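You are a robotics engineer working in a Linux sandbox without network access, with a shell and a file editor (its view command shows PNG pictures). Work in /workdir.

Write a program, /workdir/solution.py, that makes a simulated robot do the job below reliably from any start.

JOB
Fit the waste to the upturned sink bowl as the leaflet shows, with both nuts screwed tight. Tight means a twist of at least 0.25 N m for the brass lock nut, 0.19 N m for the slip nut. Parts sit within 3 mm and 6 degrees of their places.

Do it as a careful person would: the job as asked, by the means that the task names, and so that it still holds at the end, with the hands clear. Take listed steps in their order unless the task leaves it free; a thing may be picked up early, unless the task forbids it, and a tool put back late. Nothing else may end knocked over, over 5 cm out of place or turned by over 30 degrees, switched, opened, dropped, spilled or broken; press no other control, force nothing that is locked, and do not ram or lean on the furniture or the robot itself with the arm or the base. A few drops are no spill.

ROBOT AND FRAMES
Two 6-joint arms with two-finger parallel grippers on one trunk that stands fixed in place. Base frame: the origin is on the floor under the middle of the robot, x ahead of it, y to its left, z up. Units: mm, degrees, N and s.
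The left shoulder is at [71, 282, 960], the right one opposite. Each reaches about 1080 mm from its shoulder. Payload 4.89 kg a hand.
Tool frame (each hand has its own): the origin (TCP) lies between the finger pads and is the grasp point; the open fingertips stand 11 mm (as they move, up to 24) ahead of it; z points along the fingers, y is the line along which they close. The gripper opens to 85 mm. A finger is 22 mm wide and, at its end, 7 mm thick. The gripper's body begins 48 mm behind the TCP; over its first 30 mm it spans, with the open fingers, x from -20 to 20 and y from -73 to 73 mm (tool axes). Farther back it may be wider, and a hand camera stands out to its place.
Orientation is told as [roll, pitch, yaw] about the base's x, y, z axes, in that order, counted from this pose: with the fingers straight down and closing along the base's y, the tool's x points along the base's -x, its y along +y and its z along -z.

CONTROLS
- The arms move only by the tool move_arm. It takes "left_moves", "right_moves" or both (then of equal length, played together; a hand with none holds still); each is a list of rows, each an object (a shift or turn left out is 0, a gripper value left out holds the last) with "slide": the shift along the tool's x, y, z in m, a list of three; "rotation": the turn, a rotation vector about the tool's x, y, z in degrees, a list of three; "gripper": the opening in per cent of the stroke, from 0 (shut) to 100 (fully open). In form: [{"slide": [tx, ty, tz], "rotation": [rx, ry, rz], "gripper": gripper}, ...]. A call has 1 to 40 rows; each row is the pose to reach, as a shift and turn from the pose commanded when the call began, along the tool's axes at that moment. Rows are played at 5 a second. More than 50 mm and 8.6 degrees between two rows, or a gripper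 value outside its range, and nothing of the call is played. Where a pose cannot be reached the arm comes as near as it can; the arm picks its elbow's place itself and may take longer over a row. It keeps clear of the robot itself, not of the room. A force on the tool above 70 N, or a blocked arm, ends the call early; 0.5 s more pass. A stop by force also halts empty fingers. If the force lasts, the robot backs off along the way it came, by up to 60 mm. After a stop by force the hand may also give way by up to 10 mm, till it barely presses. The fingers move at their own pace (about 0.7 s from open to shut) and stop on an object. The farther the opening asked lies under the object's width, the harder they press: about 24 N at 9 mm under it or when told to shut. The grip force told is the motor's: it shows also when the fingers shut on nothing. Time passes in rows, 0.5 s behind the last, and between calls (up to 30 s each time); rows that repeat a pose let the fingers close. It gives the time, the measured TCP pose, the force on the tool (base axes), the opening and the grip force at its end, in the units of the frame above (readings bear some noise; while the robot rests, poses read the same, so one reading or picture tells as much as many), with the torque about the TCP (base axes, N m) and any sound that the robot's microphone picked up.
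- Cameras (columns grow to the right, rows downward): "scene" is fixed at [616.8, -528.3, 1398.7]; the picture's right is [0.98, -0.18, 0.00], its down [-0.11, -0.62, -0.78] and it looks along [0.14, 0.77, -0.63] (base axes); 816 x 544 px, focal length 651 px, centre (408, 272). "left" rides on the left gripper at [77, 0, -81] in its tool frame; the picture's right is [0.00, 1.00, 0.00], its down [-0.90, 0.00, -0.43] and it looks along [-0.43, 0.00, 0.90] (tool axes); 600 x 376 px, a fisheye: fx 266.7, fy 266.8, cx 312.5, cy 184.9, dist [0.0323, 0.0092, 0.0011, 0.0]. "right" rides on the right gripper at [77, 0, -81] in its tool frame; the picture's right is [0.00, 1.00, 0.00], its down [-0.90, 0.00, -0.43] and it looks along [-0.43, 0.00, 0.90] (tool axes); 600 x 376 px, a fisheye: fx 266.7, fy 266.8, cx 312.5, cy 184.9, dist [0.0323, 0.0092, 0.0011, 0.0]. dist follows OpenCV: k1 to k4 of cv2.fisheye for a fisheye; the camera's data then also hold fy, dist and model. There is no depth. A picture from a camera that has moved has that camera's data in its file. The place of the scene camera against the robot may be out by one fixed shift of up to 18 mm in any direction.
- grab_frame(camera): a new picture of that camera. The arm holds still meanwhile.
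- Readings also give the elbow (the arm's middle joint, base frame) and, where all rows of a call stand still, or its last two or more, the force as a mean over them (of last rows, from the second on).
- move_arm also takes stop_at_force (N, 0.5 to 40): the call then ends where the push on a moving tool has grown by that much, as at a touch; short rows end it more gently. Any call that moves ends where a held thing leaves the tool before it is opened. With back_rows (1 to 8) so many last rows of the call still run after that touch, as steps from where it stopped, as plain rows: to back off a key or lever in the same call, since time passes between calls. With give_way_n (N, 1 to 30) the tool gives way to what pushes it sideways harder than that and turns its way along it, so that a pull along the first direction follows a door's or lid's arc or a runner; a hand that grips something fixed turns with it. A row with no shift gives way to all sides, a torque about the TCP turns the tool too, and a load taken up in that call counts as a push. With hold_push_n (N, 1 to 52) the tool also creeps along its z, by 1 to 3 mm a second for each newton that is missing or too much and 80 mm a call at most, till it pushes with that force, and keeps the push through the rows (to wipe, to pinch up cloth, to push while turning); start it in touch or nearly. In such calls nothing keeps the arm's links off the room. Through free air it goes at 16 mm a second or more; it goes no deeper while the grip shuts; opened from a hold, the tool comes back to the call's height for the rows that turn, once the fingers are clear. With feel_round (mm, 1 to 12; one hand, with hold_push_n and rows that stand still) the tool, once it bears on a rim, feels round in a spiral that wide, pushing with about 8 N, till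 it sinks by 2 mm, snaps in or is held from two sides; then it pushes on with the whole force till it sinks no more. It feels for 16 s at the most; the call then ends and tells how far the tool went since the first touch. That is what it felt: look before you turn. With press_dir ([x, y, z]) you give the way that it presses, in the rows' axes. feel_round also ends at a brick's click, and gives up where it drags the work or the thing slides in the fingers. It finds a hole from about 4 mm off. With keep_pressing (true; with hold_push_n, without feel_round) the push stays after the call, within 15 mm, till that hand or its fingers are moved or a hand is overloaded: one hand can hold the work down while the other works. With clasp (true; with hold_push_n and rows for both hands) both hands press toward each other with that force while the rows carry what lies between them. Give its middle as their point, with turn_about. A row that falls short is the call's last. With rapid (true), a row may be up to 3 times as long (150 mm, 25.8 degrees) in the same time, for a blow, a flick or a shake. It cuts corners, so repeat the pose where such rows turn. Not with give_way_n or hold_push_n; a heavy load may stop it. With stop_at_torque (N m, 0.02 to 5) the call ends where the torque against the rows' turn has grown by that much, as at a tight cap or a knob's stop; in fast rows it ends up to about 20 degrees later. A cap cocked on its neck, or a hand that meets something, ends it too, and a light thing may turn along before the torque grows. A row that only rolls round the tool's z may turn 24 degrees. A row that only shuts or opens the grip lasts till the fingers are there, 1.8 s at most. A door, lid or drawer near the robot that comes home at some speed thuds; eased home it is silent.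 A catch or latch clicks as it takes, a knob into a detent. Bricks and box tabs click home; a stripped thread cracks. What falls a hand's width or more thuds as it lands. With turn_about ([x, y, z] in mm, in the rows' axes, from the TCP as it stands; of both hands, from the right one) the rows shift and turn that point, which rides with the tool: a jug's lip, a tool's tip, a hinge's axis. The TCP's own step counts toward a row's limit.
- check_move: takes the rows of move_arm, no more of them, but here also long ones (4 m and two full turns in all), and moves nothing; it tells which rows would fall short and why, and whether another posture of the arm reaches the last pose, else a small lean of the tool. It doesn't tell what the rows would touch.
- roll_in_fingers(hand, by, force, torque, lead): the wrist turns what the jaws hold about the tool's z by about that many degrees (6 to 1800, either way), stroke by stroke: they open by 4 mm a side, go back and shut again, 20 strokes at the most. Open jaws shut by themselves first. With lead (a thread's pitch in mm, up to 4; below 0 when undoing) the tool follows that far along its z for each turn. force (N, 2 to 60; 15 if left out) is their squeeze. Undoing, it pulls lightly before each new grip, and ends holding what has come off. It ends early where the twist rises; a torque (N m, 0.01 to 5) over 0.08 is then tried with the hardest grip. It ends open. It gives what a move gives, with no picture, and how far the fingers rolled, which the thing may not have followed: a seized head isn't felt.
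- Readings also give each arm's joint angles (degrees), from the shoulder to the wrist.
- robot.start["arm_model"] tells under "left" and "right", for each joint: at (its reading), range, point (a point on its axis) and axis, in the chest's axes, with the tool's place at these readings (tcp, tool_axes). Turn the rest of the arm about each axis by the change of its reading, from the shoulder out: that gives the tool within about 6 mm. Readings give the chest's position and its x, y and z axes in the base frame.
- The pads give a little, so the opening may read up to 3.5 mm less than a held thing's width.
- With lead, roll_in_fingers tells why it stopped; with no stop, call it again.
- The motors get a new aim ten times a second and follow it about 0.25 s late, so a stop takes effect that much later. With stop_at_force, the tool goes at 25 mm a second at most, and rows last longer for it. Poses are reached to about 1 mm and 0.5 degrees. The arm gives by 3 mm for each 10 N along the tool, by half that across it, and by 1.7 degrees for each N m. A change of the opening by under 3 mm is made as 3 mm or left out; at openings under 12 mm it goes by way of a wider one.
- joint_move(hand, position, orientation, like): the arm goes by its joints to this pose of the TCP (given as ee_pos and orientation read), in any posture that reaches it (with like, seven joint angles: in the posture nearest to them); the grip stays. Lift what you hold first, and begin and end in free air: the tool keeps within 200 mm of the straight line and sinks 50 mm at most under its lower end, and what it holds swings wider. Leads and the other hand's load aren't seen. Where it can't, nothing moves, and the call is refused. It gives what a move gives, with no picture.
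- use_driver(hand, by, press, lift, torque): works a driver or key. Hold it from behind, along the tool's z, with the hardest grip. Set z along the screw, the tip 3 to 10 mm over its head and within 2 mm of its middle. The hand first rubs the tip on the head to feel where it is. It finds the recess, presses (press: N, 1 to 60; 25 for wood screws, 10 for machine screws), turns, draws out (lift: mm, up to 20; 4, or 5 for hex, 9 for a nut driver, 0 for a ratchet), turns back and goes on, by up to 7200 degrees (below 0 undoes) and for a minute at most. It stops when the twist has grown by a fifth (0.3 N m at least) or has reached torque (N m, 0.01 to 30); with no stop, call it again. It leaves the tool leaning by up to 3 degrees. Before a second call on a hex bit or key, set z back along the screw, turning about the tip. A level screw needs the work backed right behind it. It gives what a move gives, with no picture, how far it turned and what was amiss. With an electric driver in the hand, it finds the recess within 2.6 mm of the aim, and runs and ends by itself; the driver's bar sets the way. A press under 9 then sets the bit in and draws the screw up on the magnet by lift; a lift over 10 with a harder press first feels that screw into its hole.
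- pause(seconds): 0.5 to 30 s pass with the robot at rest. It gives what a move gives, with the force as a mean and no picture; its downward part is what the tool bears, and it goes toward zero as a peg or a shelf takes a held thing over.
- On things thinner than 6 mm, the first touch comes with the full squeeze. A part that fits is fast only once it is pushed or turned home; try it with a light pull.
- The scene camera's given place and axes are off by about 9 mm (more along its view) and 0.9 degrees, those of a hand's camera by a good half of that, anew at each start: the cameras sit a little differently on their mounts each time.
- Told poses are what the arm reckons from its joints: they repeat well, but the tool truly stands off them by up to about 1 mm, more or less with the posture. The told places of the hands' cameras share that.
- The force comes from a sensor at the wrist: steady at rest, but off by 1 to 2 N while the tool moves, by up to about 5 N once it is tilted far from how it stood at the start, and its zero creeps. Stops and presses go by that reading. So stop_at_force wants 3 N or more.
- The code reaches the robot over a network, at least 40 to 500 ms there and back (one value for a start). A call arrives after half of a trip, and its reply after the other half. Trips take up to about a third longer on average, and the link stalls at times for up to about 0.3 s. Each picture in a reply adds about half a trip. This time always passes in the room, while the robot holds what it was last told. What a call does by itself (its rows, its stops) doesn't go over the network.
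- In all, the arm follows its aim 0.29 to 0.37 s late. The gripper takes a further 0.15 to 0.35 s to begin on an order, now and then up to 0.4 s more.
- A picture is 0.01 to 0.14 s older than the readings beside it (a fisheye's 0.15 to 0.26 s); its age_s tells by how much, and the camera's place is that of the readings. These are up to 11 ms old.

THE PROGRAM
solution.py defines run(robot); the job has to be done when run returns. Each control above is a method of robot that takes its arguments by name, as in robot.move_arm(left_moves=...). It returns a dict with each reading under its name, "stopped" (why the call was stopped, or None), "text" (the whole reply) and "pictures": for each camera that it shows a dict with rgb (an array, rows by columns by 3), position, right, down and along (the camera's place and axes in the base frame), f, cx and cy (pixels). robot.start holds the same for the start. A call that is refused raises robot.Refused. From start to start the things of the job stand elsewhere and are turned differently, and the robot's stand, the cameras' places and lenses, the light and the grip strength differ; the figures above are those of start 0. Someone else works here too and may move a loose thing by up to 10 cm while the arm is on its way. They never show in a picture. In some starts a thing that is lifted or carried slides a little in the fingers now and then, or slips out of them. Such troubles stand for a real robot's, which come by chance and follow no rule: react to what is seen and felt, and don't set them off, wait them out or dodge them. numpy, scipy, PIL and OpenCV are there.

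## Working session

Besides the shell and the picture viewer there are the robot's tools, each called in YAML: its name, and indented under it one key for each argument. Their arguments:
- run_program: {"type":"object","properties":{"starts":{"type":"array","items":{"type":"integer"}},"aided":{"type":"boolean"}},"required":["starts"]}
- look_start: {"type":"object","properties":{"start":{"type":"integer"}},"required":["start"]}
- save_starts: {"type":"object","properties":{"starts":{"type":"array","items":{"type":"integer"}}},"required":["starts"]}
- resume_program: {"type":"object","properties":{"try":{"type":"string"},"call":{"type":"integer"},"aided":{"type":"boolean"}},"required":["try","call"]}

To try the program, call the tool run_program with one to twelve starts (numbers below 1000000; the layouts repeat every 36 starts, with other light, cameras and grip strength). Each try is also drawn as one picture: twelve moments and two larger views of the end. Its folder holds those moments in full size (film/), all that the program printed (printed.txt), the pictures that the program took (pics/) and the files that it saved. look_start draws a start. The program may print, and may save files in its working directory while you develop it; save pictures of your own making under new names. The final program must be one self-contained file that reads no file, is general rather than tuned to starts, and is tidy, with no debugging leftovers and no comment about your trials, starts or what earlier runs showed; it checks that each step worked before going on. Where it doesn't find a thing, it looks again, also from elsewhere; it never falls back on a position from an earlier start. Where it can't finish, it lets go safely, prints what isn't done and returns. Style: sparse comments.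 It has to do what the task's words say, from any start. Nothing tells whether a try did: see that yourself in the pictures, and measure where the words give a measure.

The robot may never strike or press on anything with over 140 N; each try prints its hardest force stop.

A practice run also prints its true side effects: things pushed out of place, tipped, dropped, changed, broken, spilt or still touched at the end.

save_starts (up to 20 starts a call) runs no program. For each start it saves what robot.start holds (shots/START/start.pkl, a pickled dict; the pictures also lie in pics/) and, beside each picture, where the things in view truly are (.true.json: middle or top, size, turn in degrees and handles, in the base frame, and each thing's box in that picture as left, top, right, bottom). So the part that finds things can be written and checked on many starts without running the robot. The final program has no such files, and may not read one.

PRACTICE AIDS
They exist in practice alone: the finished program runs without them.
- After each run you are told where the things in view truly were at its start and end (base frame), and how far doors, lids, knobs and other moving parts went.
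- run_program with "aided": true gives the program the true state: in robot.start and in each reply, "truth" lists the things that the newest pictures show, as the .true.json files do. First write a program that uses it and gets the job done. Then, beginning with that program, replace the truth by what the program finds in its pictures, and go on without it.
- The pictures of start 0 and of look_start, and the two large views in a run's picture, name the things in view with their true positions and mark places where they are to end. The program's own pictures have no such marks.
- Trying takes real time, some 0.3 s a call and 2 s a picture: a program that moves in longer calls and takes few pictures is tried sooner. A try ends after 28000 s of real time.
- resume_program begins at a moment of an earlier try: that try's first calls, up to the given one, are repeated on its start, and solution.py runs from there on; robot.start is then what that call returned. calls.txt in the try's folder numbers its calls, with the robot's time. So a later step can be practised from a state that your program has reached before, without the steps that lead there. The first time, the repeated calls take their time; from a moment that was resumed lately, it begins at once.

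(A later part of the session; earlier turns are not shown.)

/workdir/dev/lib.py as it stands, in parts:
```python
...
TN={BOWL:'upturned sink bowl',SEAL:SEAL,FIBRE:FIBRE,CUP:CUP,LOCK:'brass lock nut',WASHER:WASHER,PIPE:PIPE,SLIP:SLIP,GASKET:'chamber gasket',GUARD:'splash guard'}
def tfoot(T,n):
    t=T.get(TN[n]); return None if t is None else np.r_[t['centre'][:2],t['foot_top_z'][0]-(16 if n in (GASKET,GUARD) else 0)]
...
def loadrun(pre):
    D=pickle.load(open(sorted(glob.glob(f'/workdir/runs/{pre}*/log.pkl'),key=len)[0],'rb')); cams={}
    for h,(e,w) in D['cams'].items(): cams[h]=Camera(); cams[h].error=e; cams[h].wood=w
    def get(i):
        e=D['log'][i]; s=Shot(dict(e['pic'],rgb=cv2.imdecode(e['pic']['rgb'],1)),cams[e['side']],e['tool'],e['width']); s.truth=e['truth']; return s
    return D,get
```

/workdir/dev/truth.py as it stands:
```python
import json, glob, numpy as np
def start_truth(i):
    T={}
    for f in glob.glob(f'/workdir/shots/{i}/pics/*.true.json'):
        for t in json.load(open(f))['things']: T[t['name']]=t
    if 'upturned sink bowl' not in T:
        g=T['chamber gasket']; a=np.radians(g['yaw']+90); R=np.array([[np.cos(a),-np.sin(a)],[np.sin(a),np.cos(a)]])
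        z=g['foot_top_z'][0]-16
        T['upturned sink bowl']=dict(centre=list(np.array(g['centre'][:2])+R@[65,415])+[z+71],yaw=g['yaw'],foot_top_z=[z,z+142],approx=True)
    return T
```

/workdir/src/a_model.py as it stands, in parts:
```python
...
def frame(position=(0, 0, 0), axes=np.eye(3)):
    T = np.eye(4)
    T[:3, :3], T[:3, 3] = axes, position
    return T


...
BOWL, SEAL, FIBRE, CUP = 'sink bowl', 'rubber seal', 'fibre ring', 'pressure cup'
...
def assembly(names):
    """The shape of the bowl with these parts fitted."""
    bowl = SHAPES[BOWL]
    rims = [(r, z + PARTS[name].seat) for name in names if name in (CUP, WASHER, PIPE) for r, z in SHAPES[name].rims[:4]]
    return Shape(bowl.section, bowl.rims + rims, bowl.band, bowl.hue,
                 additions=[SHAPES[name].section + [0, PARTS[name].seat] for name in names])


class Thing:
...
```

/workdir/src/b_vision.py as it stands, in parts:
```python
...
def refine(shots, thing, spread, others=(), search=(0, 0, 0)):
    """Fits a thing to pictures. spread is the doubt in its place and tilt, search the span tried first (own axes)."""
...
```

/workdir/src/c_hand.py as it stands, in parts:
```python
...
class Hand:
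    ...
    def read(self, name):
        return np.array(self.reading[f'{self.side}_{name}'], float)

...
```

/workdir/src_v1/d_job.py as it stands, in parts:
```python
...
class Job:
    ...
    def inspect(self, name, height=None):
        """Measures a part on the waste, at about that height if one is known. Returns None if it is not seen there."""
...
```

```bash
cd /workdir && cat src/e_job.py
```

```text
# The job

def workable(pose):
    return abs(pose[3]) < 25 and -40 < pose[4] < 62


class Job(Bench):
    def __init__(self, robot):
        super().__init__(robot)
        self.origin = self.axis = self.measured_by = None

    def grasp(self, hand, thing, lean=0, side=1):
        """The pose that grips a part with the fingers closing along its y, leaning by so much against its axis."""
        part = PARTS[thing.name]
        corner = abs(toward(lean)) @ [8, 11, 0]
        height = part.low + max(8, corner - (4.5 if part.aside else 0))
        pad = [0, side * part.aside, height if abs(lean) <= 90 else thing.shape.height - height]
        pose = hand.pose_for(thing.frame @ tool_frame([*pad, 0, -lean, 0]) @ frame([0, 0, 8 - tip(part.width)]))
        return raised(pose, max(0, self.level + (-1.5 if part.aside else 1.5) - self.tips_height(pose, part.width)))

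    def tips_height(self, pose, width):
        return apply(tool_frame(pose), np.vstack(gripper(round(width))[:2]))[:, 2].min()

    def holding_over(self, hand, held, axis, height):
        """A pose in which a held part stands upright on a vertical axis, its foot at that height."""
        foot = np.r_[axis, self.level + PARTS[held.name].entry + 20]
        poses = [hand.pose_for(frame(foot) @ spin(heading(foot - hand.base) + turn) @ inv(held.frame)) for turn in (0, 20, -20, 35, -35)]
        return raised(max(poses, key=lambda pose: min(hand.spare(pose), 12)), self.level + height - foot[2])

    def free_place(self, hand, held, near, tilt):
        """Where the hand can set the held part down at that tilt: on one of the spots where parts lay at first."""
        part = PARTS[held.name]
        spots = [spot for name, spot in self.homes.items() if PARTS[name].aside == part.aside]
        for spot in sorted(spots, key=lambda spot: norm(spot - near)):
            for turn in sorted(range(-165, 181, 15), key=abs):
                thing = resting(held.name, spot, heading(spot - hand.base) + turn, tilt)
                pose = hand.pose_for(thing.frame @ inv(held.frame))
                if (workable(pose) and hand.reaches(raised(pose, 45)) and self.room(hand, pose, part.opening, held.name) > 7
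                        and min(other.distance(thing.skin).min() for other in self.things(held.name)) > 18):
                    return thing

    def grasp_options(self, thing):
        part, askew = PARTS[thing.name], thing.tilt > 25
        angles = np.arange(0, 360, thing.shape.period or 10) + (0 if thing.shape.period else heading(thing.frame[2]))
        on_rails = part.aside and {SEAL, FIBRE} <= set(self.homes) and thing.foot[2] > self.level + RAIL_HEIGHT - 4
        for hand, other in (self.hands, self.hands[::-1]):
            if norm((thing.foot - self.parking(other)[:3])[:2]) < 280:
                continue
            for turned in (thing.at(thing.frame @ spin(angle)) for angle in angles):
                if abs(turned.frame[2, 1]) > .3:
                    continue
                for lean, side in product(range(-150, 151, 5) if askew else range(-9, 37, 3), (1, -1) if part.aside else (1,)):
                    pose = self.grasp(hand, turned, lean, side)
                    cost = (max(abs(lean), abs(pose[4])) + abs(pose[3]) + abs(pose[5] - heading(thing.foot - hand.base)) / 15
                            + 2 * (hand is not self.hand) + norm(thing.foot - hand.base) / 200)
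                    if on_rails:
                        cost += max(0, abs(wrapped(pose[5] - heading(self.homes[FIBRE] - self.homes[SEAL]), 180)) - 12)
                    if workable(pose):
                        yield cost, hand, pose, turned, lean, side

    def choose_grasp(self, thing):
        """The best way to take a part, and where to set it down if it cannot go on the work from that grip."""
        part, best, least, stops = PARTS[thing.name], None, np.inf, {}
        for cost, hand, pose, turned, lean, side in sorted(self.grasp_options(thing), key=lambda option: option[0]):
            if cost >= least:
                break
            if not hand.reaches(raised(pose, 45)):
                continue
            held, stop = thing.at(inv(tool_frame(pose)) @ turned.frame), None
            if not (-15 <= lean <= 36 and hand.reaches(self.holding_over(hand, held, self.bowl.foot[:2], part.entry + 20))):
                for tilt in [0] + [tilt for tilt in part.tilts if 85 < tilt < 95 < thing.tilt + 20]:
                    cost += 100
                    key = hand, lean, side, tilt
                    if cost < least and key not in stops:
                        stops[key] = self.free_place(hand, held, thing.foot if thing.tilt > 25 else self.bowl.foot, tilt)
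                    stop = stops.get(key)
                    if stop:
                        break
                else:
                    continue
            room = cost < least and min(self.room(hand, raised(pose, up), part.opening, thing.name) for up in (0, 20))
            cost += 1.5 * max(0, 14 - room)
            if room > 1 and cost < least:
                best, least = (hand, turned, lean, side, stop), cost
        if best is None:
            del self.loose[thing.name]
            raise Setback(f'no hand can get at the {thing.name}')
        return best

    def pick(self, thing, lean, side):
        """Comes down on a part in three stages, looking at each. Returns whether it is held."""
        hand, name, part = self.hand, thing.name, PARTS[thing.name]
        clear = thing.skin[:, 2].max() - self.tips_height(self.grasp(hand, thing, lean, side), part.width)
        upright = thing.tilt < 4
        for up in (clear + 60, clear + 12, 0):
            pose = self.grasp(hand, thing, lean, side)
            if up > clear + 12:
                self.travel(hand.stretched(raised(pose, up)), 85)
                del self.loose[name]
            elif up:
                hand.grip(part.opening)
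                hand.go(raised(pose, up), speed=120)
            elif hand.feel(pose, 4) and not part.aside:
                hand.go(raised(hand.aim, 1.2))
            shot = hand.shot()
            seen = refine([shot], thing, (3, 3, .7 if upright else 2, 0, 0), self.things(), (9, 9, 0) if up and upright else (3, 3, 0))
            self.note(seen)
            if seen.quality < SURE - .05 or not up and max(norm(seen.foot - thing.foot), hand.aim[2] - pose[2] - 3) > 2.5:
                return False
            thing = seen
        if not hand.seize(part.width):
            hand.grip(part.opening)
            return False
        self.held, self.origin = thing.at(inv(shot.tool) @ thing.frame), thing
        self.held.frame[1, 3] = -side * part.aside
        hand.go(raised(hand.aim, 30), speed=50)
        return True

    def let_go(self, opening):
        self.held = None
        self.hand.grip(opening)

    def set_down(self, thing):
        pose = self.hand.pose_for(thing.frame @ inv(self.held.frame))
        self.travel(raised(pose, 25))
        self.hand.feel(raised(pose, -1), 4, 15)
        self.let_go(PARTS[thing.name].opening)
        self.loose[thing.name] = thing
        self.hand.go(raised(self.hand.aim, 40), speed=80)

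    def fetch(self, name):
        """Takes a part so that it can go on the work, standing it up first if it has fallen over."""
        for _ in range(7):
            hand, thing, lean, side, stop = self.choose_grasp(self.loose.get(name) or self.find(name))
            self.use(hand)
            if not stop and self.measured_by is not hand:
                self.aim_at_work()
            if self.pick(thing, lean, side):
                if not stop:
                    return
                self.set_down(stop)
            else:
                self.withdraw()
        raise Setback(f'the {name} cannot be gripped')

    def note(self, *a):
        pass

    def check_held(self):
        """Measures how the part sits in the fingers, and makes sure that the work has stayed put."""
        hand, name = self.hand, self.held.name
        if abs(hand.width - PARTS[name].width) > 5 or hand.read('gripper_force') < 5:
            raise Setback(f'the {name} has shifted in the fingers')
        shot = hand.shot()
        expected = shot.tool @ self.held.frame
        seen = refine([shot], Thing(name, expected), (1, .3, .1, .1, .1))
        pad = shot.tool @ frame([0, 0, tip(hand.width) - 8])
        slid = max((refine([shot], Thing(name, pad @ nudge([0, 0, 0, 0, pitch, 0]) @ inv(pad) @ expected),
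                           (3, .5, 3, 2, 6), search=(8, 0, 8)) for pitch in (0., -12., 12.)), key=quality)
        self.note(seen, slid, (inv(expected) @ seen.frame)[:3, 3], (inv(expected) @ slid.frame)[:3, 3])
        if slid.quality > seen.quality + .06 or norm(seen.foot - expected[:3, 3]) > 1:
            seen = slid
        if seen.quality < SURE - .1:
            raise Setback(f'the {name} does not sit right in the fingers')
        self.held = Thing(name, inv(shot.tool) @ seen.frame, seen.quality)
        bowl = refine([shot], self.bowl, (3, 3, 0, 0, 0), self.things(BOWL) + [seen], (6, 6, 0))
        self.note(bowl, bowl.foot - self.bowl.foot)
        if bowl.quality < SURE - .15 or norm(bowl.foot - self.bowl.foot) > 3:
            raise Setback('the bowl has moved')

    def aim_at_work(self, last=None):
        """Finds the line on which the next part has to go down, from the part fitted last if that bears it."""
        if self.fitted[-1:] in ([WASHER], [PIPE]):
            self.axis = (last or self.inspect(self.fitted[-1], PARTS[self.fitted[-1]].seat) or self.bowl).top[:2]
        else:
            last or self.locate_bowl()
            self.axis = self.bowl.top[:2]
        self.measured_by = self.hand

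    def held_height(self):
        return apply(tool_frame(self.hand.pose), self.held.foot)[2] - self.level

    def place(self, name):
        """Lowers the held part onto the work by feel; where it catches, tries again a little aside."""
        hand, part, offset = self.hand, PARTS[name], 0
        pushed = name in (CUP, WASHER, PIPE)

        def at(height):
            return self.holding_over(hand, self.held, self.axis + offset, height)

        self.travel(at(part.entry + 20))
        for attempt in range(8):
            self.check_held()
            offset = toward(137.5 * attempt)[:2] * .55 * attempt ** .5
            hand.go(at(part.entry + 4), speed=60)
            end = at(part.rest - 1)
            if part.aside:
                # The gripped side goes lower, since it is the last to fall free.
                ring = tool_frame(end) @ self.held.frame
                end = hand.pose_for(ring @ nudge([0, 0, 1, 7 * np.sign(self.held.foot[1]), 0, 0]) @ inv(self.held.frame))
            if not hand.feel(at(max(part.rest, part.entry - 20)), 3.5, 25 if part.aside else 8):
                hand.feel(end, 3.5)
            self.note(self.held_height())
            if pushed and self.held_height() < part.entry - 1:
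                hand.feel(at(part.seat - 4), 12, 8)
            if self.held_height() < part.rest + (2 if pushed else 1.5 if name == LOCK else 12):
                return self.let_go(part.width + 6 if part.aside else part.opening)
            hand.go(raised(hand.aim, part.entry + 12 - self.held_height()), speed=40)
        raise Setback(f'the {name} does not go on')

    def press(self, turn, radius, height, force):
        """Presses down with the shut fingertips beside the waste, so many degrees round from the arm's side of it."""
        hand = self.hand
        outward = heading(self.bowl.foot - hand.base)
        point = self.bowl.foot - radius * toward(outward + turn) + [0, 0, height]
        for lean in range(0, 30, 2):
            axes = nudge([0, 0, 0, *(-lean * toward(outward + 90))]) @ tool_frame([0, 0, 0, 0, 0, outward + turn])
            pose = hand.pose_for(frame(point) @ axes @ frame([0, 0, -tip(0)]))
            if hand.reaches(raised(pose, 110 - height), 9):
                break
        self.travel(raised(pose, 110 - height), 0)
        hand.feel(pose, force)

    def press_ring(self, ring, force):
        """Eases a ring off the waste's shoulder if it hangs there; else walks it down, a little at a time on three sides."""
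        hand = self.hand
        outward = heading(self.bowl.foot - hand.base)
        high = np.clip(wrapped(heading(ring.frame[:3, 2]) - outward), -135, 135)
        start, end = ring.top[2] - self.level, PARTS[ring.name].seat + ring.shape.height

        def rise():
            hand.go(raised(hand.aim, self.level + 110 + tip(0) - hand.aim[2]))

        if ring.tilt > 6 and ring.foot[2] - self.level + .75 * ring.tilt > 86:
            self.press(high, 51, 85, force)
            hand.play(hand.path([hand.aim - np.r_[4 * toward(outward + high)[:2], 2, 0, 0, 0]], 5))
            return rise()
        turns = sorted([-115, 0, 115], key=lambda turn: abs(wrapped(turn - high)))
        for height in [*np.linspace(start, end, int(abs(start - end) / 8) + 2)[1:-1], end - .3 * force - 2]:
            for turn in turns:
                self.press(turn, 56, height, force)
                rise()

    def screw(self, nut):
        """Runs a nut down stroke by stroke and tightens it."""
        hand, name, part = self.hand, nut.name, PARTS[nut.name]
        centre, outward = self.bowl.foot, heading(self.bowl.foot - hand.base)
        height, facing = nut.foot[2] - self.level, heading(nut.frame[:3, 0])

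        def gripping(yaw, lean):
            pose = self.grasp(hand, resting(name, centre + [0, 0, max(height, part.seat) + .5], yaw), lean)
            return raised(pose, max(0, self.bowl.top[2] - 44.5 + .3 * lean - pose[2]))

        lean, sweep = next(((lean, sweep) for lean, sweep in [(0, 120), (3, 120), (6, 120), (9, 120)] + [(a, 60) for a in range(9, 30, 3)]
                            if all(hand.reaches(gripping(outward + s * (sweep / 2 + 30), lean), 6) for s in (1, -1))), (30, 60))
        for stroke in range(int(8 * 360 / sweep)):
            yaw = outward + sweep / 2
            start = gripping(yaw + wrapped(facing - yaw, nut.shape.period), lean)
            if stroke:
                back = np.linspace(hand.aim[5] - start[5], 0, int(abs(hand.aim[5] - start[5]) / 8) + 2)
                hand.go(*[swung(start, centre, angle) for angle in back[1:]])
            else:
                self.travel(raised(start, 70 if name == SLIP else 35), part.opening)
                if hand.feel(start, 5):
                    raise Setback(f'the fingers cannot get round the {name}')
            if not hand.seize(part.width, 12):
                hand.grip(part.opening)
                raise Setback(f'the {name} is not between the fingers')
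            arc = [raised(swung(start, centre, -angle), -.8 - PITCH * angle / 360) for angle in np.linspace(0, sweep, int(sweep / 7.5) + 1)]
            free = hand.play(arc + arc[-1:], stop_at_torque=.15)
            turned = start[5] - hand.aim[5]
            height -= PITCH * turned / 360
            tight = (not free or hand.read('ft_torque')[2] > .1) and self.tighten(name, centre)
            facing = hand.aim[5]
            hand.grip(part.opening)
            if tight:
                return
        raise Setback(f'the {name} does not get tight')

    def tighten(self, name, centre):
        """Turns on in small steps, bearing down so that the bowl does not turn along, till the twist is ample."""
        hand = self.hand
        start, twists = hand.aim, [0] * 4
        for angle in range(3, 43, 3):
            pose = swung(start, centre, -angle)
            hand.play([raised(pose, -3.5)] * 3)
            twists.append(hand.read('ft_torque')[2] / TIGHT[name])
            level = np.mean(twists[-2:])
            if level > 1.7 or 1.35 < level < np.mean(twists[-5:-3]) + .1:
                break
        hand.play([pose] * 2)
        return level > 1.3

    def withdraw(self):
        """Puts back what the hand still holds, and lifts the hand clear."""
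        hand = self.hand
        if self.held:
            try:
                self.set_down(self.origin)
            except Setback:
                self.held = None
        near = [thing.top[2] for thing in self.things() if norm((thing.foot - hand.aim[:3])[:2]) < 90]
        hand.go(hand.stretched(raised(hand.aim, max(0, max(near + [self.level + 65]) + 45 - hand.aim[2]))), speed=100)

    def is_home(self, thing, slack):
        offset = thing.foot - self.bowl.foot
        return abs(offset[2] - PARTS[thing.name].seat) < slack and norm(offset[:2]) < 2.7 and thing.tilt < 1.7 * slack

    def fit(self, name):
        """Gets a part home, going by where it is seen after each step."""
        part, thing, presses = PARTS[name], None, 0
        for _ in range(10):
            done, expected = name not in TIGHT, part.seat
            try:
                if thing and name in TIGHT and thing.foot[2] - self.level < part.rest + 3:
                    self.screw(thing)
                    done = True
                elif thing and part.aside and thing.tilt < 25:
                    self.press_ring(thing, min(18 + 4 * presses, 30) if name == SEAL else 10)
                    presses += 1
                else:
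                    if thing:
                        self.loose[name] = thing
                    self.fetch(name)
                    self.place(name)
                    expected += THREAD_RUN * (name in TIGHT)
            except Setback as setback:
                print(f'Trying again: {setback}.')
                expected = None
                if isinstance(setback, Dropped):
                    self.let_go(part.opening)
            self.withdraw()
            if name in (SEAL, FIBRE, LOCK, SLIP) and norm((self.bowl.foot - self.hand.base)[:2]) > 830:
                self.use(self.nearest(self.bowl.foot))
            thing = self.inspect(name, None if part.aside else expected)
            if thing and done and self.is_home(thing, 1.6 if name == SEAL and presses < 3 else 3.5 if name in TIGHT else 2.6):
                self.fitted.append(name)
                self.loose.pop(name, None)
                self.bowl.shape = assembly(self.fitted)
                return self.aim_at_work(thing)
            self.measured_by = None
        raise Setback(f'the {name} does not go home')


def run(robot):
    job = Job(robot)
    try:
        job.survey()
        for name in PARTS:
            job.fit(name)
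    except (Setback, robot.Refused) as trouble:
        print(f'Stopped because {trouble}. Not fitted: {", ".join(name for name in PARTS if name not in job.fitted)}.')
    job.use(None)
```

```bash
cd /workdir && cat dev/hook.py dev/lib.py dev/see.py dev/l.sh dev/build.sh; ls dev runs
```

```text
import pickle, time, traceback
np.set_printoptions(precision=2,suppress=True,linewidth=220)
TN={BOWL:'upturned sink bowl',LOCK:'brass lock nut',GASKET:'chamber gasket'}
class Dev:
    T={}; shots=[]; f=None; clock=0; calls=0
def log(*a):
    if Dev.f is None: Dev.f=open('dev.txt','w')
    print(f'[{Dev.calls} {Dev.clock:.0f}s p{len(Dev.shots)}]',*a,file=Dev.f,flush=True)
def err(t):
    if t is None: return 'None'
    u=Dev.T.get(TN.get(t.name,t.name))
    return f'{t.name} q{t.quality:.2f} foot {t.foot} tilt {t.tilt:.1f}'+(f' | err {((t.middle if t.name!=BOWL else t.foot+[0,0,71])-u["centre"]).round(1)} true z {u["foot_top_z"][0]:.0f} tilt {u["tilt"]} yaw {u["yaw"]:.0f}' if u else '')
class Proxy:
    def __init__(s,r): s.r=r; s.start=r.start; s.Refused=r.Refused; Dev.T.update({t['name']:t for t in r.start.get('truth',[])})
    def __getattr__(s,n):
        def f(**kw):
            r=getattr(s.r,n)(**kw); Dev.calls+=1; Dev.clock=r.get('clock',Dev.clock)
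            if n=='grab_frame': Dev.T.update({t['name']:t for t in r.get('truth',[])})
            if n=='move_arm':
                h='left' if 'left_moves' in kw else 'right'
                log('    .',h[0],len(kw[h+'_moves']),{k:v for k,v in kw.items() if 'moves' not in k} or '',r[h+'_ee_pos'],r[h+'_orientation'],'F',r.get(h+'_mean force',r[h+'_wrist_force']),'T',r[h+'_ft_torque'],'w',r[h+'_width'],'g',r[h+'_gripper_force'],(r['stopped'] or '')[:90],r.get('heard',''),'REACH' if 'out of reach' in r['text'] else '')
            return r
        return f
_shot=Hand.shot
def shot(self,picture=None):
    s=_shot(self,picture); Dev.shots.append(dict(side=self.side,pic=s.lens,tool=s.tool,width=s.width,truth=dict(Dev.T),call=Dev.calls)); return s
Hand.shot=shot
def wrap(name):
    f=getattr(Job,name)
    def g(self,*a,**k):
        if name not in 'locate_bowl inspect choose_grasp check_held spot_bowl'.split(): log('>',name,[x if isinstance(x,str) else x.name for x in a if isinstance(x,(str,Thing))])
        t0=time.process_time()
        try: r=f(self,*a,**k)
        except Setback as e: log('<',name,'SETBACK',e); raise
        if isinstance(r,Thing): log('<',name,err(r),f'{time.process_time()-t0:.0f}s')
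        elif name=='choose_grasp': log('<',name,r[0].side,'pose',self.grasp(*r[:4]).round(0),'lean',r[2],'stop',r[4] and (r[4].foot.round(0),round(r[4].tilt)),f'{time.process_time()-t0:.1f}s')
        elif name=='locate_bowl': log('<',name,err(self.bowl))
        elif r is not None and name!='discover': log('<',name,r)
        if name=='survey':
            log('    leaflet',apply(inv(self.leaflet),self.bowl.foot),heading(self.leaflet[:3,0]))
            for t in self.loose.values(): log('   ',err(t))
        if name=='check_held': log('    held',err(Thing(self.held.name,Dev.shots[-1]['tool']@self.held.frame,self.held.quality)),'in tool',self.held.foot)
        return r
    setattr(Job,name,g)
for n in 'find_bowl spot_bowl discover survey find choose_grasp pick check_held place lower_ring insert press_ring screw inspect locate_bowl set_down fit recover search_fallen tighten identify'.split():
    if hasattr(Job,n): wrap(n)
_init=Job.__init__
def init(self,robot): _init(self,robot); Dev.job=self
Job.__init__=init
_run=run
def run(robot):
    t=time.time()
    try: _run(Proxy(robot))
    except Exception as e: log(traceback.format_exc()); print('CRASH',repr(e)[:100])
    finally:
        log('real',round(time.time()-t),'cpu',round(time.process_time()))
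        j=Dev.job
        for s in Dev.shots: s['pic']=dict(s['pic'],rgb=cv2.imencode('.png',s['pic']['rgb'])[1])
        pickle.dump(dict(log=Dev.shots,truth=Dev.T,cams={h.side:(h.camera.error,h.camera.wood) for h in j.hands},bowl=j.bowl and j.bowl.frame),open('log.pkl','wb'))
Job.note=lambda self,*a: log('    note',*[err(x)+';' if isinstance(x,Thing) else x for x in a])
import glob, pickle, sys, json
sys.path.insert(0,'/workdir/dev')
for f in sorted(glob.glob('/workdir/src/*.py')): exec(compile(open(f).read(),f,'exec'))
from truth import start_truth
np.set_printoptions(precision=2,suppress=True,linewidth=200)
TN={BOWL:'upturned sink bowl',SEAL:SEAL,FIBRE:FIBRE,CUP:CUP,LOCK:'brass lock nut',WASHER:WASHER,PIPE:PIPE,SLIP:SLIP,GASKET:'chamber gasket',GUARD:'splash guard'}
def tfoot(T,n):
    t=T.get(TN[n]); return None if t is None else np.r_[t['centre'][:2],t['foot_top_z'][0]-(16 if n in (GASKET,GUARD) else 0)]
def start(i): return pickle.load(open(f'/workdir/shots/{i}/start.pkl','rb'))
def rpose(r,h): return np.r_[r[h+'_ee_pos'],r[h+'_orientation']]
def mont(L,out,nc):
    L=list(L)
    while len(L)%nc: L.append(L[0]*0)
    cv2.imwrite(out,np.vstack([np.hstack(L[i:i+nc]) for i in range(0,len(L),nc)]))
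def draw(sh,things,sc=1,others=(),col=(0,255,0),im=None,gamma=1):
    if im is None: im=cv2.resize((255*(sh.lens['rgb'][:,:,::-1]/255.)**gamma).astype(np.uint8),None,fx=sc,fy=sc,interpolation=cv2.INTER_CUBIC)
    for t in things:
        e=visible_edges(sh,t,others)
        if len(e):
            for u in (sh.project(apply(t.frame,e[:,:3]))+.5)*sc-.5: cv2.circle(im,(int(round(u[0])),int(round(u[1]))),int(sc>2),col,-1)
    return im
ORDER=list(PARTS)
def loadrun(pre):
    D=pickle.load(open(sorted(glob.glob(f'/workdir/runs/{pre}*/log.pkl'),key=len)[0],'rb')); cams={}
    for h,(e,w) in D['cams'].items(): cams[h]=Camera(); cams[h].error=e; cams[h].wood=w
    def get(i):
        e=D['log'][i]; s=Shot(dict(e['pic'],rgb=cv2.imdecode(e['pic']['rgb'],1)),cams[e['side']],e['tool'],e['width']); s.truth=e['truth']; return s
    return D,get
exec(open('/workdir/dev/lib.py').read())
# see.py run size scale idx[:name] ... : crops round the true place of name
D,get=loadrun(sys.argv[1]); size,sc=int(sys.argv[2]),float(sys.argv[3]); L=[]
for a in sys.argv[4:]:
    i,*n=a.split(':'); s=get(int(i)); im=(255*(s.lens['rgb'][:,:,::-1]/255.)**.8).astype(np.uint8)
    if n:
        c=s.project(np.array(s.truth[TN[globals()[n[0]]]]['centre'])) if n[0] else (312,190)
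        im=cv2.getRectSubPix(np.ascontiguousarray(im),(size,size),tuple(map(float,c)))
    im=cv2.resize(im[::-1,::-1],None,fx=sc,fy=sc,interpolation=cv2.INTER_CUBIC if sc>1 else cv2.INTER_AREA); cv2.putText(im,a,(3,14),0,.5,(0,255,255)); L.append(im)
mont(L,'v/a.jpg',min(len(L),max(1,1800//L[0].shape[1])))
#!/bin/sh
# l.sh run fromcall tocall [all]
f=/workdir/runs/$1/dev.txt
awk -v a=$2 -v b=$3 '{n=substr($1,2)+0; if(n>=a&&n<=b) print}' $f | if [ -z "$4" ]; then grep -v '    \. '; else cat; fi | sed 's/  */ /g; s/ foot \[[^]]*\]//g; s/the force on the tool changed by as much as was asked.*/FSTOP/' | cut -c1-${W:-230}
#!/bin/sh
cd /workdir && cat src/*.py "$@" > solution.py && python -m py_compile solution.py && wc -l solution.py
dev:
build.sh
hook.py
hook_survey.py
l.sh
lean.py
lg.py
lib.py
m.py
meas.py
mont.py
see.py
t1.py
t2.py
t3.py
t4.py
t5.py
t6.py
t7.py
truth.py
x1.py
x_base.py

runs:
003_start2
004_start6
005_start19
006_start11
007_start11
008_start11
009_start11
010_start11
011_start24
012_start24
013_start37
013_start39
013_start40
013_start50
014_start24
015_start2
015_start24
015_start33
016_start2
016_start24
016_start3
016_start33
017_start0
017_start1
017_start11
017_start13
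017_start15
017_start21
017_start27
017_start4
018_start24
```

```bash
cd /workdir && cat > dev/t8.py <<'E'
exec(open('/workdir/dev/lib.py').read())
import time
class B(Bench):
    def __init__(s): pass
def test(run,idx,name,fitted):
    D,get=loadrun(run)
    shots=[get(i) for i in idx]; T=shots[-1].truth
    b=B(); b.fitted=fitted; b.loose={}
    b.bowl=refine(shots,Thing(BOWL,frame(tfoot(T,BOWL)),shape=assembly(fitted)),(3,3,2,0,0),(),(10,10,0))
    b.locate_bowl=lambda: shots
    t0=time.time(); r=b.inspect(name); u=T[TN[name]]
    print(run,idx,name,'bowl q',round(b.bowl.quality,2),'true',np.array(u['centre'])-b.bowl.foot,'tilt',u['tilt'],'->',r and (round(r.quality,2),r.middle-u['centre'],round(r.tilt,1)),round(time.time()-t0,1))
for run in ('017_start13','017_start21'):
    D,get=loadrun(run)
    print(len(D['log']))
for a in [('017_start13',(14,15),SEAL,[]),('017_start13',(90,91),SEAL,[]),('017_start13',(92,93),SEAL,[]),('017_start21',(13,14),SEAL,[]),('017_start21',(15,16),SEAL,[]),('017_start21',(17,18),SEAL,[])]: test(*a)
E
python dev/t8.py; grep -n "inspect\|> fit" runs/017_start13/dev.txt | cut -c1-150 | head -30;  grep -n "inspect\|> fit" runs/017_start21/dev.txt | cut -c1-150 | head -10
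```

```text
151
34
017_start13 (14, 15) rubber seal bowl q 0.85 true [-0.31 -1.32 82.11] tilt 16 -> (np.float64(0.53), array([ 1.17,  0.76, -2.23]), np.float64(16.4)) 2.1
017_start13 (90, 91) rubber seal bowl q 0.8 true [-0.15 -0.36 67.27] tilt 1 -> None 2.2
017_start13 (92, 93) rubber seal bowl q 0.63 true [-0.56  0.76 67.21] tilt 0 -> None 2.3
017_start21 (13, 14) rubber seal bowl q 0.66 true [-1.41 -0.03 84.07] tilt 10 -> None 2.3
017_start21 (15, 16) rubber seal bowl q 0.86 true [-1.53  0.68 81.5 ] tilt 16 -> (np.float64(0.7), array([ 0.68, -0.76, -1.95]), np.float64(19.0)) 2.3
017_start21 (17, 18) rubber seal bowl q 0.83 true [ -4.71  19.74 110.73] tilt 56 -> None 2.2
27:[17 41s p9] > fit ['rubber seal']
390:[172 385s p81] < inspect rubber seal q0.53 foot [ 775.59 -224.92  816.53] tilt 3.1 | err [ 1.5  1.  -4.5] true z 801 tilt 16 yaw -87
415:[196 447s p83] < inspect rubber seal q0.77 foot [ 774.38 -224.67  819.06] tilt 10.4 | err [ 1.2  0.  -2. ] true z 800 tilt 16 yaw -87
441:[221 512s p85] < inspect rubber seal q0.58 foot [ 775.21 -224.54  816.16] tilt 1.4 | err [ 1.3  0.5 -1.8] true z 803 tilt 11 yaw -84
465:[244 576s p87] < inspect rubber seal q0.92 foot [ 774.97 -225.39  805.24] tilt 1.6 | err [ 1.  -0.4 -0.8] true z 805 tilt 1 yaw -85
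466:[244 576s p87] > fit ['fibre ring']
492:[264 613s p93] < inspect fibre ring q0.58 foot [ 774.33 -224.75  811.49] tilt 4.0 | err [  0.3  -2.8 -12.5] true z 809 tilt 14 yaw -81
25:[14 35s p8] > fit ['rubber seal']
55:[39 108s p16] < inspect rubber seal q0.79 foot [884.53 -76.76 820.84] tilt 9.8 | err [ 1.5 -1.1 -1.2] true z 810 tilt 10 yaw -74
79:[62 165s p18] < inspect rubber seal q0.86 foot [884.86 -76.88 819.66] tilt 14.7 | err [ 1.5 -1.2 -1.4] true z 801 tilt 16 yaw -74
```

```bash
cd /workdir && python - <<'E'
import re
s=open('dev/t8.py').read()
s=s[:s.index("for run in (")]+"""
if __name__=='__main__':
  SURE=.3
  for a in [('017_start13',(13,14),SEAL,[]),('017_start13',(79,80),SEAL,[]),('017_start13',(81,82),SEAL,[]),('017_start13',(83,84),SEAL,[]),('017_start13',(85,86),SEAL,[]),('017_start13',(91,92),FIBRE,[SEAL]),('017_start13',(93,94),FIBRE,[SEAL]),('017_start21',(14,15),SEAL,[]),('017_start21',(16,17),SEAL,[]),('017_start21',(18,19),SEAL,[])]: test(*a)
"""
open('dev/t8.py','w').write(s)
E
python dev/t8.py
```

```text
017_start13 (13, 14) rubber seal bowl q 0.82 true [  0.58   0.85 165.51] tilt 0 -> (np.float64(0.36), array([ 3.21, -3.31, -9.1 ]), np.float64(3.8)) 1.1
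017_start13 (79, 80) rubber seal bowl q 0.85 true [-0.17 -1.33 81.52] tilt 16 -> (np.float64(0.84), array([ 1.06,  0.19, -0.5 ]), np.float64(17.7)) 2.3
017_start13 (81, 82) rubber seal bowl q 0.91 true [-1.52 -0.25 81.72] tilt 16 -> (np.float64(0.88), array([ 1.15, -0.34, -1.39]), np.float64(15.2)) 2.4
017_start13 (83, 84) rubber seal bowl q 0.93 true [-0.41  0.05 78.98] tilt 11 -> (np.float64(0.82), array([ 0.67, -0.05, -0.63]), np.float64(12.4)) 2.3
017_start13 (85, 86) rubber seal bowl q 0.94 true [-0.17  0.04 66.67] tilt 1 -> (np.float64(0.91), array([ 0.99, -0.33, -0.75]), np.float64(1.7)) 2.3
017_start13 (91, 92) fibre ring bowl q 0.82 true [-0.13  2.94 83.84] tilt 14 -> (np.float64(0.88), array([ 0.13, -0.16, -0.82]), np.float64(14.3)) 2.2
017_start13 (93, 94) fibre ring bowl q 0.8 true [  6.97  13.61 111.67] tilt 50 -> (np.float64(0.56), array([-0.06, -1.83, -2.13]), np.float64(52.0)) 2.3
017_start21 (14, 15) rubber seal bowl q 0.87 true [-1.89  0.63 82.75] tilt 10 -> (np.float64(0.8), array([ 1.64, -1.21, -0.92]), np.float64(10.1)) 2.2
017_start21 (16, 17) rubber seal bowl q 0.91 true [-1.58  0.63 81.44] tilt 16 -> (np.float64(0.86), array([ 1.45, -1.26, -1.36]), np.float64(15.2)) 2.2
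017_start21 (18, 19) rubber seal bowl q 0.65 true [ -3.89  20.54 110.42] tilt 56 -> (np.float64(0.75), array([ 0.47, -1.19,  0.73]), np.float64(56.9)) 2.2
```

```bash
cd /workdir && dev/build.sh dev/hook.py
```

```text
1330 solution.py
```

run_program:
  starts: [0,13,21]
  aided: true

```text
start 0: the program ran to its end; ended at 871 s after 395 calls; force stops 0; side effects: none; picture: runs/019_start0/film.png
truly, at the start (base frame, mm): rubber seal middle [629.0, 435.0, 762.0], turned -78.0 degrees; fibre ring middle [770.0, 464.0, 761.0], turned -78.0 degrees; pressure cup middle [898.0, 39.0, 766.0], turned -79.0 degrees; flanged washer middle [608.0, 256.0, 754.0], turned -42.0 degrees; tail pipe middle [907.0, -83.0, 777.0], turned 157.0 degrees; brass lock nut middle [745.0, 3.0, 749.0], turned -153.0 degrees; slip nut middle [746.0, -108.0, 753.0], turned -163.0 degrees; ring board middle [700.0, 449.0, 752.0], turned -78.0 degrees; upturned sink bowl middle [782.0, 210.0, 815.0], turned -77.0 degrees; chamber gasket middle [809.0, -209.0, 762.0], turned -77.0 degrees
truly, at the end (base frame, mm): rubber seal middle [783.0, 209.0, 810.0], turned -97.0 degrees; fibre ring middle [783.0, 210.0, 813.0], turned -96.0 degrees; pressure cup middle [784.0, 209.0, 836.0], turned -79.0 degrees; tail pipe middle [783.0, 210.0, 921.0], turned 169.0 degrees; brass lock nut middle [783.0, 210.0, 862.0], turned 162.0 degrees; slip nut middle [783.0, 210.0, 886.0], turned -137.0 degrees
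Trying again: the part slipped out of the fingers.

start 13: the program ran to its end; ended at 737 s after 314 calls; force stops 0; side effects: none; picture: runs/019_start13/film.png
truly, at the start (base frame, mm): rubber seal middle [740.0, 18.0, 759.0], turned -110.0 degrees; fibre ring middle [876.0, -31.0, 758.0], turned -110.0 degrees; pressure cup middle [816.0, -420.0, 763.0], turned 80.0 degrees; flanged washer middle [648.0, -401.0, 751.0], turned -91.0 degrees; tail pipe middle [892.0, -527.0, 774.0], turned 70.0 degrees; brass lock nut middle [601.0, -245.0, 746.0], turned 167.0 degrees; slip nut middle [627.0, -489.0, 750.0], turned -109.0 degrees; chamber gasket middle [627.0, -618.0, 759.0], turned -102.0 degrees; gasket board middle [700.0, -633.0, 749.0], turned -102.0 degrees; ring board middle [808.0, -7.0, 749.0], turned -110.0 degrees; splash guard middle [779.0, -649.0, 768.0], turned -102.0 degrees
truly, at the end (base frame, mm): rubber seal middle [777.0, -225.0, 807.0], turned -85.0 degrees; fibre ring middle [776.0, -225.0, 810.0], turned -88.0 degrees; pressure cup middle [777.0, -225.0, 833.0], turned 93.0 degrees; flanged washer middle [776.0, -225.0, 885.0], turned -74.0 degrees; tail pipe middle [776.0, -225.0, 918.0], turned 67.0 degrees; brass lock nut middle [776.0, -225.0, 859.0], turned 134.0 degrees; slip nut middle [776.0, -225.0, 883.0], turned -76.0 degrees

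start 21: the program ran to its end; ended at 796 s after 369 calls; force stops 0; side effects: none; picture: runs/019_start21/film.png
truly, at the start (base frame, mm): rubber seal middle [840.0, 161.0, 759.0], turned -98.0 degrees; fibre ring middle [982.0, 141.0, 758.0], turned -98.0 degrees; pressure cup middle [928.0, -289.0, 763.0], turned -97.0 degrees; flanged washer middle [830.0, -272.0, 751.0], turned -96.0 degrees; tail pipe middle [712.0, -294.0, 774.0], turned -130.0 degrees; brass lock nut middle [724.0, -220.0, 746.0], turned 91.0 degrees; slip nut middle [726.0, -62.0, 750.0], turned 76.0 degrees; chamber gasket middle [757.0, -476.0, 759.0], turned -99.0 degrees; gasket board middle [831.0, -487.0, 749.0], turned -99.0 degrees; knurled hub nut middle [663.0, -699.0, 752.0], turned -99.0 degrees; splash guard middle [911.0, -499.0, 768.0], turned -99.0 degrees; steel turntable middle [759.0, -714.0, 751.0], turned -99.0 degrees; ring board middle [911.0, 151.0, 749.0], turned -98.0 degrees; grind ring middle [886.0, -642.0, 758.0], turned -99.0 degrees
truly, at the end (base frame, mm): rubber seal middle [885.0, -76.0, 807.0], turned -86.0 degrees; fibre ring middle [884.0, -76.0, 810.0], turned -99.0 degrees; pressure cup middle [885.0, -75.0, 833.0], turned -86.0 degrees; flanged washer middle [884.0, -76.0, 885.0], turned -97.0 degrees; tail pipe middle [884.0, -75.0, 918.0], turned -128.0 degrees; brass lock nut middle [884.0, -76.0, 859.0], turned 27.0 degrees; slip nut middle [884.0, -76.0, 890.0], turned 81.0 degrees
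Trying again: the right arm falls short.
Trying again: the right arm falls short.
Trying again: the right arm falls short.
Trying again: the right arm falls short.
Trying again: the right arm falls short.
Trying again: the right arm falls short.
Trying again: the right arm falls short.
Trying again: the right arm falls short.
Trying again: the right arm falls short.
Trying again: the right arm falls short.
Trying again: the right arm falls short.
Trying again: the right arm falls short.
Stopped because the slip nut does not go home. Not fitted: slip nut.
```

```bash
cd /workdir && W=170 dev/l.sh 019_start0 0 400 | grep -v "note\|locate_bowl" | head -90
```

```text
[0 0s p0] > survey []
[0 0s p0] > find_bowl []
[0 0s p2] < spot_bowl sink bowl q0.91 tilt 0.0 | err [-8.8 0.6 2.3] true z 744 tilt 0 yaw -77 3s
[0 0s p2] < find_bowl sink bowl q0.91 tilt 0.0 | err [-8.8 0.6 2.3] true z 744 tilt 0 yaw -77 3s
[7 15s p5] < spot_bowl sink bowl q0.94 tilt 0.0 | err [-0.8 -1.1 0.9] true z 744 tilt 0 yaw -77 2s
[14 33s p8] < spot_bowl sink bowl q0.90 tilt 0.0 | err [-1.8 -0.3 0.7] true z 744 tilt 0 yaw -77 2s
[14 33s p8] > discover []
[14 33s p8] leaflet [-155. 0. 0.] 12.0
[14 33s p8] green gasket q0.94 tilt 0.0 | err [-0.1 2.1 -7.8] true z 760 tilt 0 yaw -77
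[14 33s p8] lock nut q0.92 tilt 0.0 | err [0.3 0.9 1.3] true z 744 tilt 0 yaw -153
[14 33s p8] slip nut q0.91 tilt 0.0 | err [0.2 1.4 0.4] true z 744 tilt 0 yaw -163
[14 33s p8] pressure cup q0.85 tilt 0.0 | err [-1. 1. 0.6] true z 744 tilt 0 yaw -79
[14 33s p8] fibre ring q0.84 tilt 0.0 | err [-1.3 0. 1.1] true z 760 tilt 0 yaw -78
[14 33s p8] flanged washer q0.84 tilt 0.0 | err [ 0.1 -0.5 -0.2] true z 744 tilt 0 yaw -42
[14 33s p8] rubber seal q0.79 tilt 0.0 | err [-0.4 -0.9 1.9] true z 760 tilt 0 yaw -78
[14 33s p8] tail pipe q0.78 tilt 0.0 | err [-1.8 1.1 1.8] true z 744 tilt 0 yaw 157
[14 33s p8] splash guard q0.67 tilt 0.0
[14 33s p8] > fit ['rubber seal']
[14 33s p8] < choose_grasp left pose [629. 385. 783. 0. 0. 0.] lean 0 stop None 0.1s
[18 61s p10] > pick ['rubber seal']
[27 74s p13] < pick True
[27 74s p13] > place ['rubber seal']
[29 80s p14] held rubber seal q0.84 tilt 0.1 | err [-0.4 0.1 -0.6] true z 906 tilt 0 yaw -95 in tool [ 0.03 48.78 20.89]
[38 95s p16] < inspect rubber seal q0.79 tilt 0.7 | err [-1. -0.2 -0.1] true z 827 tilt 2 yaw -95 2s
[38 95s p16] > press_ring ['rubber seal']
[70 195s p18] < inspect rubber seal q0.92 tilt 0.6 | err [-0.9 -0.3 -0.1] true z 808 tilt 1 yaw -95 2s
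[70 195s p18] > fit ['fibre ring']
[70 195s p18] < choose_grasp left pose [769. 415. 782. 0. 0. 0.] lean 0 stop None 0.3s
[70 195s p18] > pick ['fibre ring']
[79 211s p21] < pick True
[79 211s p21] > place ['fibre ring']
[81 217s p22] held fibre ring q0.81 tilt 0.1 | err [-0.8 -0.2 0. ] true z 906 tilt 0 yaw -94 in tool [ 0.03 48.78 20.52]
[90 232s p24] < inspect fibre ring q0.91 tilt 0.4 | err [-1.2 -0.6 0.7] true z 812 tilt 1 yaw -94 2s
[90 232s p24] > fit ['pressure cup']
[90 232s p24] < choose_grasp left pose [896. 40. 800. -0. -3. -20.] lean 3 stop None 0.1s
[90 232s p24] > pick ['pressure cup']
[99 247s p27] < pick True
[99 247s p27] > place ['pressure cup']
[100 249s p27] < place SETBACK the part slipped out of the fingers
[106 258s p29] < inspect pressure cup q0.53 tilt 4.2 | err [-84.4 138.9 54.7] true z 744 tilt 0 yaw -82 1s
[106 258s p29] < choose_grasp left pose [782. 210. 855. 1. 2. 47.] lean -6 stop None 0.8s
[110 265s p31] > pick ['pressure cup']
[112 269s p32] < pick False
[113 270s p32] > find ['pressure cup']
[119 279s p35] > identify ['pressure cup']
[123 286s p37] < identify pressure cup q0.92 tilt 0.1 | err [-0.8 -0.1 0.1] true z 744 tilt 0 yaw -82 3s
[123 286s p37] < find pressure cup q0.92 tilt 0.1 | err [-0.8 -0.1 0.1] true z 744 tilt 0 yaw -82 3s
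[123 286s p37] < choose_grasp left pose [866. 72. 799. 0. 0. -21.] lean 0 stop None 0.1s
[123 286s p37] > pick ['pressure cup']
[132 300s p40] < pick True
[132 300s p40] > place ['pressure cup']
[134 305s p41] held pressure cup q0.77 tilt 0.6 | err [-1.3 0.4 0.3] true z 901 tilt 1 yaw -76 in tool [ 0.85 0.01 58.05]
[144 326s p43] < inspect pressure cup q0.75 tilt 0.2 | err [-0.4 -0. -0.2] true z 814 tilt 0 yaw -76 0s
[144 326s p43] > fit ['lock nut']
[144 326s p43] < choose_grasp left pose [745. 4. 767. 0. 0. -3.] lean 0 stop None 0.0s
[144 326s p43] > pick ['lock nut']
[153 339s p46] < pick True
[153 339s p46] > place ['lock nut']
[155 344s p47] held lock nut q0.94 tilt 0.3 | err [-0.9 0.5 0.6] true z 906 tilt 0 yaw -166 in tool [ 1.18 -0.02 22.27]
[164 361s p49] < inspect lock nut q0.92 tilt 0.4 | err [-1. -0.1 -0.1] true z 864 tilt 0 yaw -166 0s
[164 361s p49] > screw ['lock nut']
[204 480s p49] > tighten ['lock nut']
[213 491s p49] < tighten True
[219 500s p51] < inspect lock nut q0.87 tilt 0.8 | err [-1.1 0.2 0.1] true z 857 tilt 0 yaw 162 0s
[219 500s p51] > fit ['flanged washer']
[219 500s p51] < choose_grasp left pose [608. 255. 781. 0. 0. -20.] lean 0 stop None 0.1s
[219 500s p51] > pick ['flanged washer']
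[229 513s p54] < pick True
[229 513s p54] > place ['flanged washer']
[231 519s p55] held flanged washer q0.76 tilt 0.2 | err [-1.3 -0.2 1.3] true z 904 tilt 0 yaw -38 in tool [ 0.31 0.04 36.39]
[235 523s p56] held flanged washer q0.78 tilt 0.2 | err [-1.7 0.6 0.6] true z 896 tilt 0 yaw -38 in tool [ 0.28 0.04 36.38]
[244 538s p58] < inspect flanged washer q0.86 tilt 0.1 | err [-0.9 -0.6 -0.4] true z 878 tilt 0 yaw -38 0s
[244 538s p58] > fit ['tail pipe']
[244 538s p58] < choose_grasp left pose [901. -79. 812. 0. -18. -30.] lean 18 stop None 0.2s
[244 538s p58] > pick ['tail pipe']
[250 547s p60] < pick False
[251 548s p60] > find ['tail pipe']
[257 558s p63] > identify ['tail pipe']
[263 571s p65] < identify tail pipe q0.47 tilt 93.8 | err [ 1.9 -46.1 -18.6] true z 744 tilt 0 yaw 157 1s
[263 571s p65] > identify ['tail pipe']
[268 584s p67] < identify tail pipe q0.34 tilt 2.9 | err [-35. 307.5 61.7] true z 744 tilt 0 yaw 157 0s
[276 602s p70] > identify ['tail pipe']
[280 609s p72] < identify tail pipe q0.43 tilt 93.7 | err [ 11.1 -44.7 -20.5] true z 744 tilt 0 yaw 157 1s
[280 609s p72] > identify ['tail pipe']
[285 623s p74] < identify tail pipe q0.51 tilt 91.5 | err [-55.7 213.7 -16.5] true z 744 tilt 0 yaw 157 0s
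[290 636s p76] > discover []
[290 636s p76] > identify ['tail pipe']
[294 642s p78] < identify tail pipe q0.78 tilt 0.4 | err [ 0.5 -0.7 -0.2] true z 744 tilt 0 yaw 157 1s
[294 642s p78] < find tail pipe q0.78 tilt 0.4 | err [ 0.5 -0.7 -0.2] true z 744 tilt 0 yaw 157 4s
[294 642s p78] < choose_grasp left pose [815. -78. 808. -0. 0. -30.] lean 0 stop None 0.2s
```

```bash
cd /workdir && grep -n "SETBACK\|> fit\|REACH" runs/019_start21/dev.txt | cut -c1-140 | head -24
```

```text
26:[14 35s p8] > fit ['rubber seal']
62:[43 124s p16]     . r 35  [885.2, -50.2, 924.6] [2.2, 1.6, -33.0] F [0.4, 0.4, -0.1] T [-0.07, 0.09, 0.02] w 0.0 g 16.9   REACH
63:[44 125s p16]     . r 24  [885.7, -55.6, 921.4] [1.7, 1.2, -21.4] F [0.0, 0.9, -0.3] T [-0.12, 0.01, 0.02] w 0.0 g 16.2   REACH
64:[45 126s p16]     . r 22  [887.9, -62.5, 915.6] [1.6, 0.9, -5.4] F [0.4, 0.4, 0.2] T [-0.07, 0.07, 0.02] w 0.0 g 16.7   REACH
65:[45 126s p16] < press_ring SETBACK the right arm falls short
78:[57 155s p18]     . r 35  [903.6, -95.1, 925.6] [-2.0, 1.6, 78.0] F [0.1, 0.4, -0.4] T [-0.08, 0.01, 0.01] w 0.0 g 15.4   REACH
79:[58 156s p18]     . r 24  [900.4, -91.3, 922.0] [-1.6, 1.3, 66.5] F [0.1, 0.0, 0.3] T [-0.01, 0.03, 0.02] w 0.0 g 16.0   REACH
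80:[59 158s p18]     . r 22  [896.8, -84.7, 916.7] [-1.7, 1.2, 50.8] F [0.2, -0.3, 0.4] T [0.03, 0.03, 0.01] w 0.0 g 15.6   REACH
81:[59 158s p18] < press_ring SETBACK the right arm falls short
97:[74 197s p20]     . r 35  [902.3, -94.1, 924.8] [-1.7, 1.1, 73.9] F [1.0, -0.1, -0.6] T [0.0, 0.15, 0.0] w 0.0 g 16.5   REACH
98:[75 198s p20]     . r 23  [898.7, -88.0, 919.5] [-1.7, 1.1, 58.2] F [0.7, -0.5, -0.3] T [0.05, 0.09, 0.02] w 0.0 g 15.4   REACH
99:[76 199s p20]     . r 21  [894.9, -81.6, 914.4] [-1.1, 0.8, 42.4] F [0.6, 0.1, -0.1] T [-0.03, 0.09, 0.01] w 0.0 g 15.8   REACH
100:[76 199s p20] < press_ring SETBACK the right arm falls short
121:[95 246s p24] > fit ['fibre ring']
154:[121 308s p32] > fit ['pressure cup']
183:[142 350s p38] > fit ['lock nut']
269:[217 531s p46] > fit ['flanged washer']
325:[253 585s p56] > fit ['tail pipe']
356:[276 625s p62] > fit ['slip nut']
385:[297 667s p68]     . r 8  [882.6, -76.9, 987.5] [-0.2, -3.0, 73.3] F [0.1, 0.4, 0.2] T [-0.06, 0.04, 0.04] w 67.3 g 0.0   REACH
386:[298 668s p68]     . r 3  [882.0, -77.1, 984.4] [-0.4, -2.3, 73.3] F [0.5, 0.2, 0.4] T [-0.04, 0.09, 0.04] w 67.3 g 0.0   REACH
387:[299 669s p68]     . r 3  [882.1, -76.6, 981.2] [-0.2, -2.2, 73.3] F [0.7, 0.6, 0.0] T [-0.08, 0.13, 0.05] w 67.3 g 0.1   REACH
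388:[299 669s p68] < screw SETBACK the right arm falls short
395:[305 681s p70]     . r 16  [883.9, -77.7, 986.6] [-0.4, -2.9, 72.2] F [0.2, 0.4, -0.1] T [-0.06, 0.08, 0.04] w 67.3 g 0.0   REACH
```

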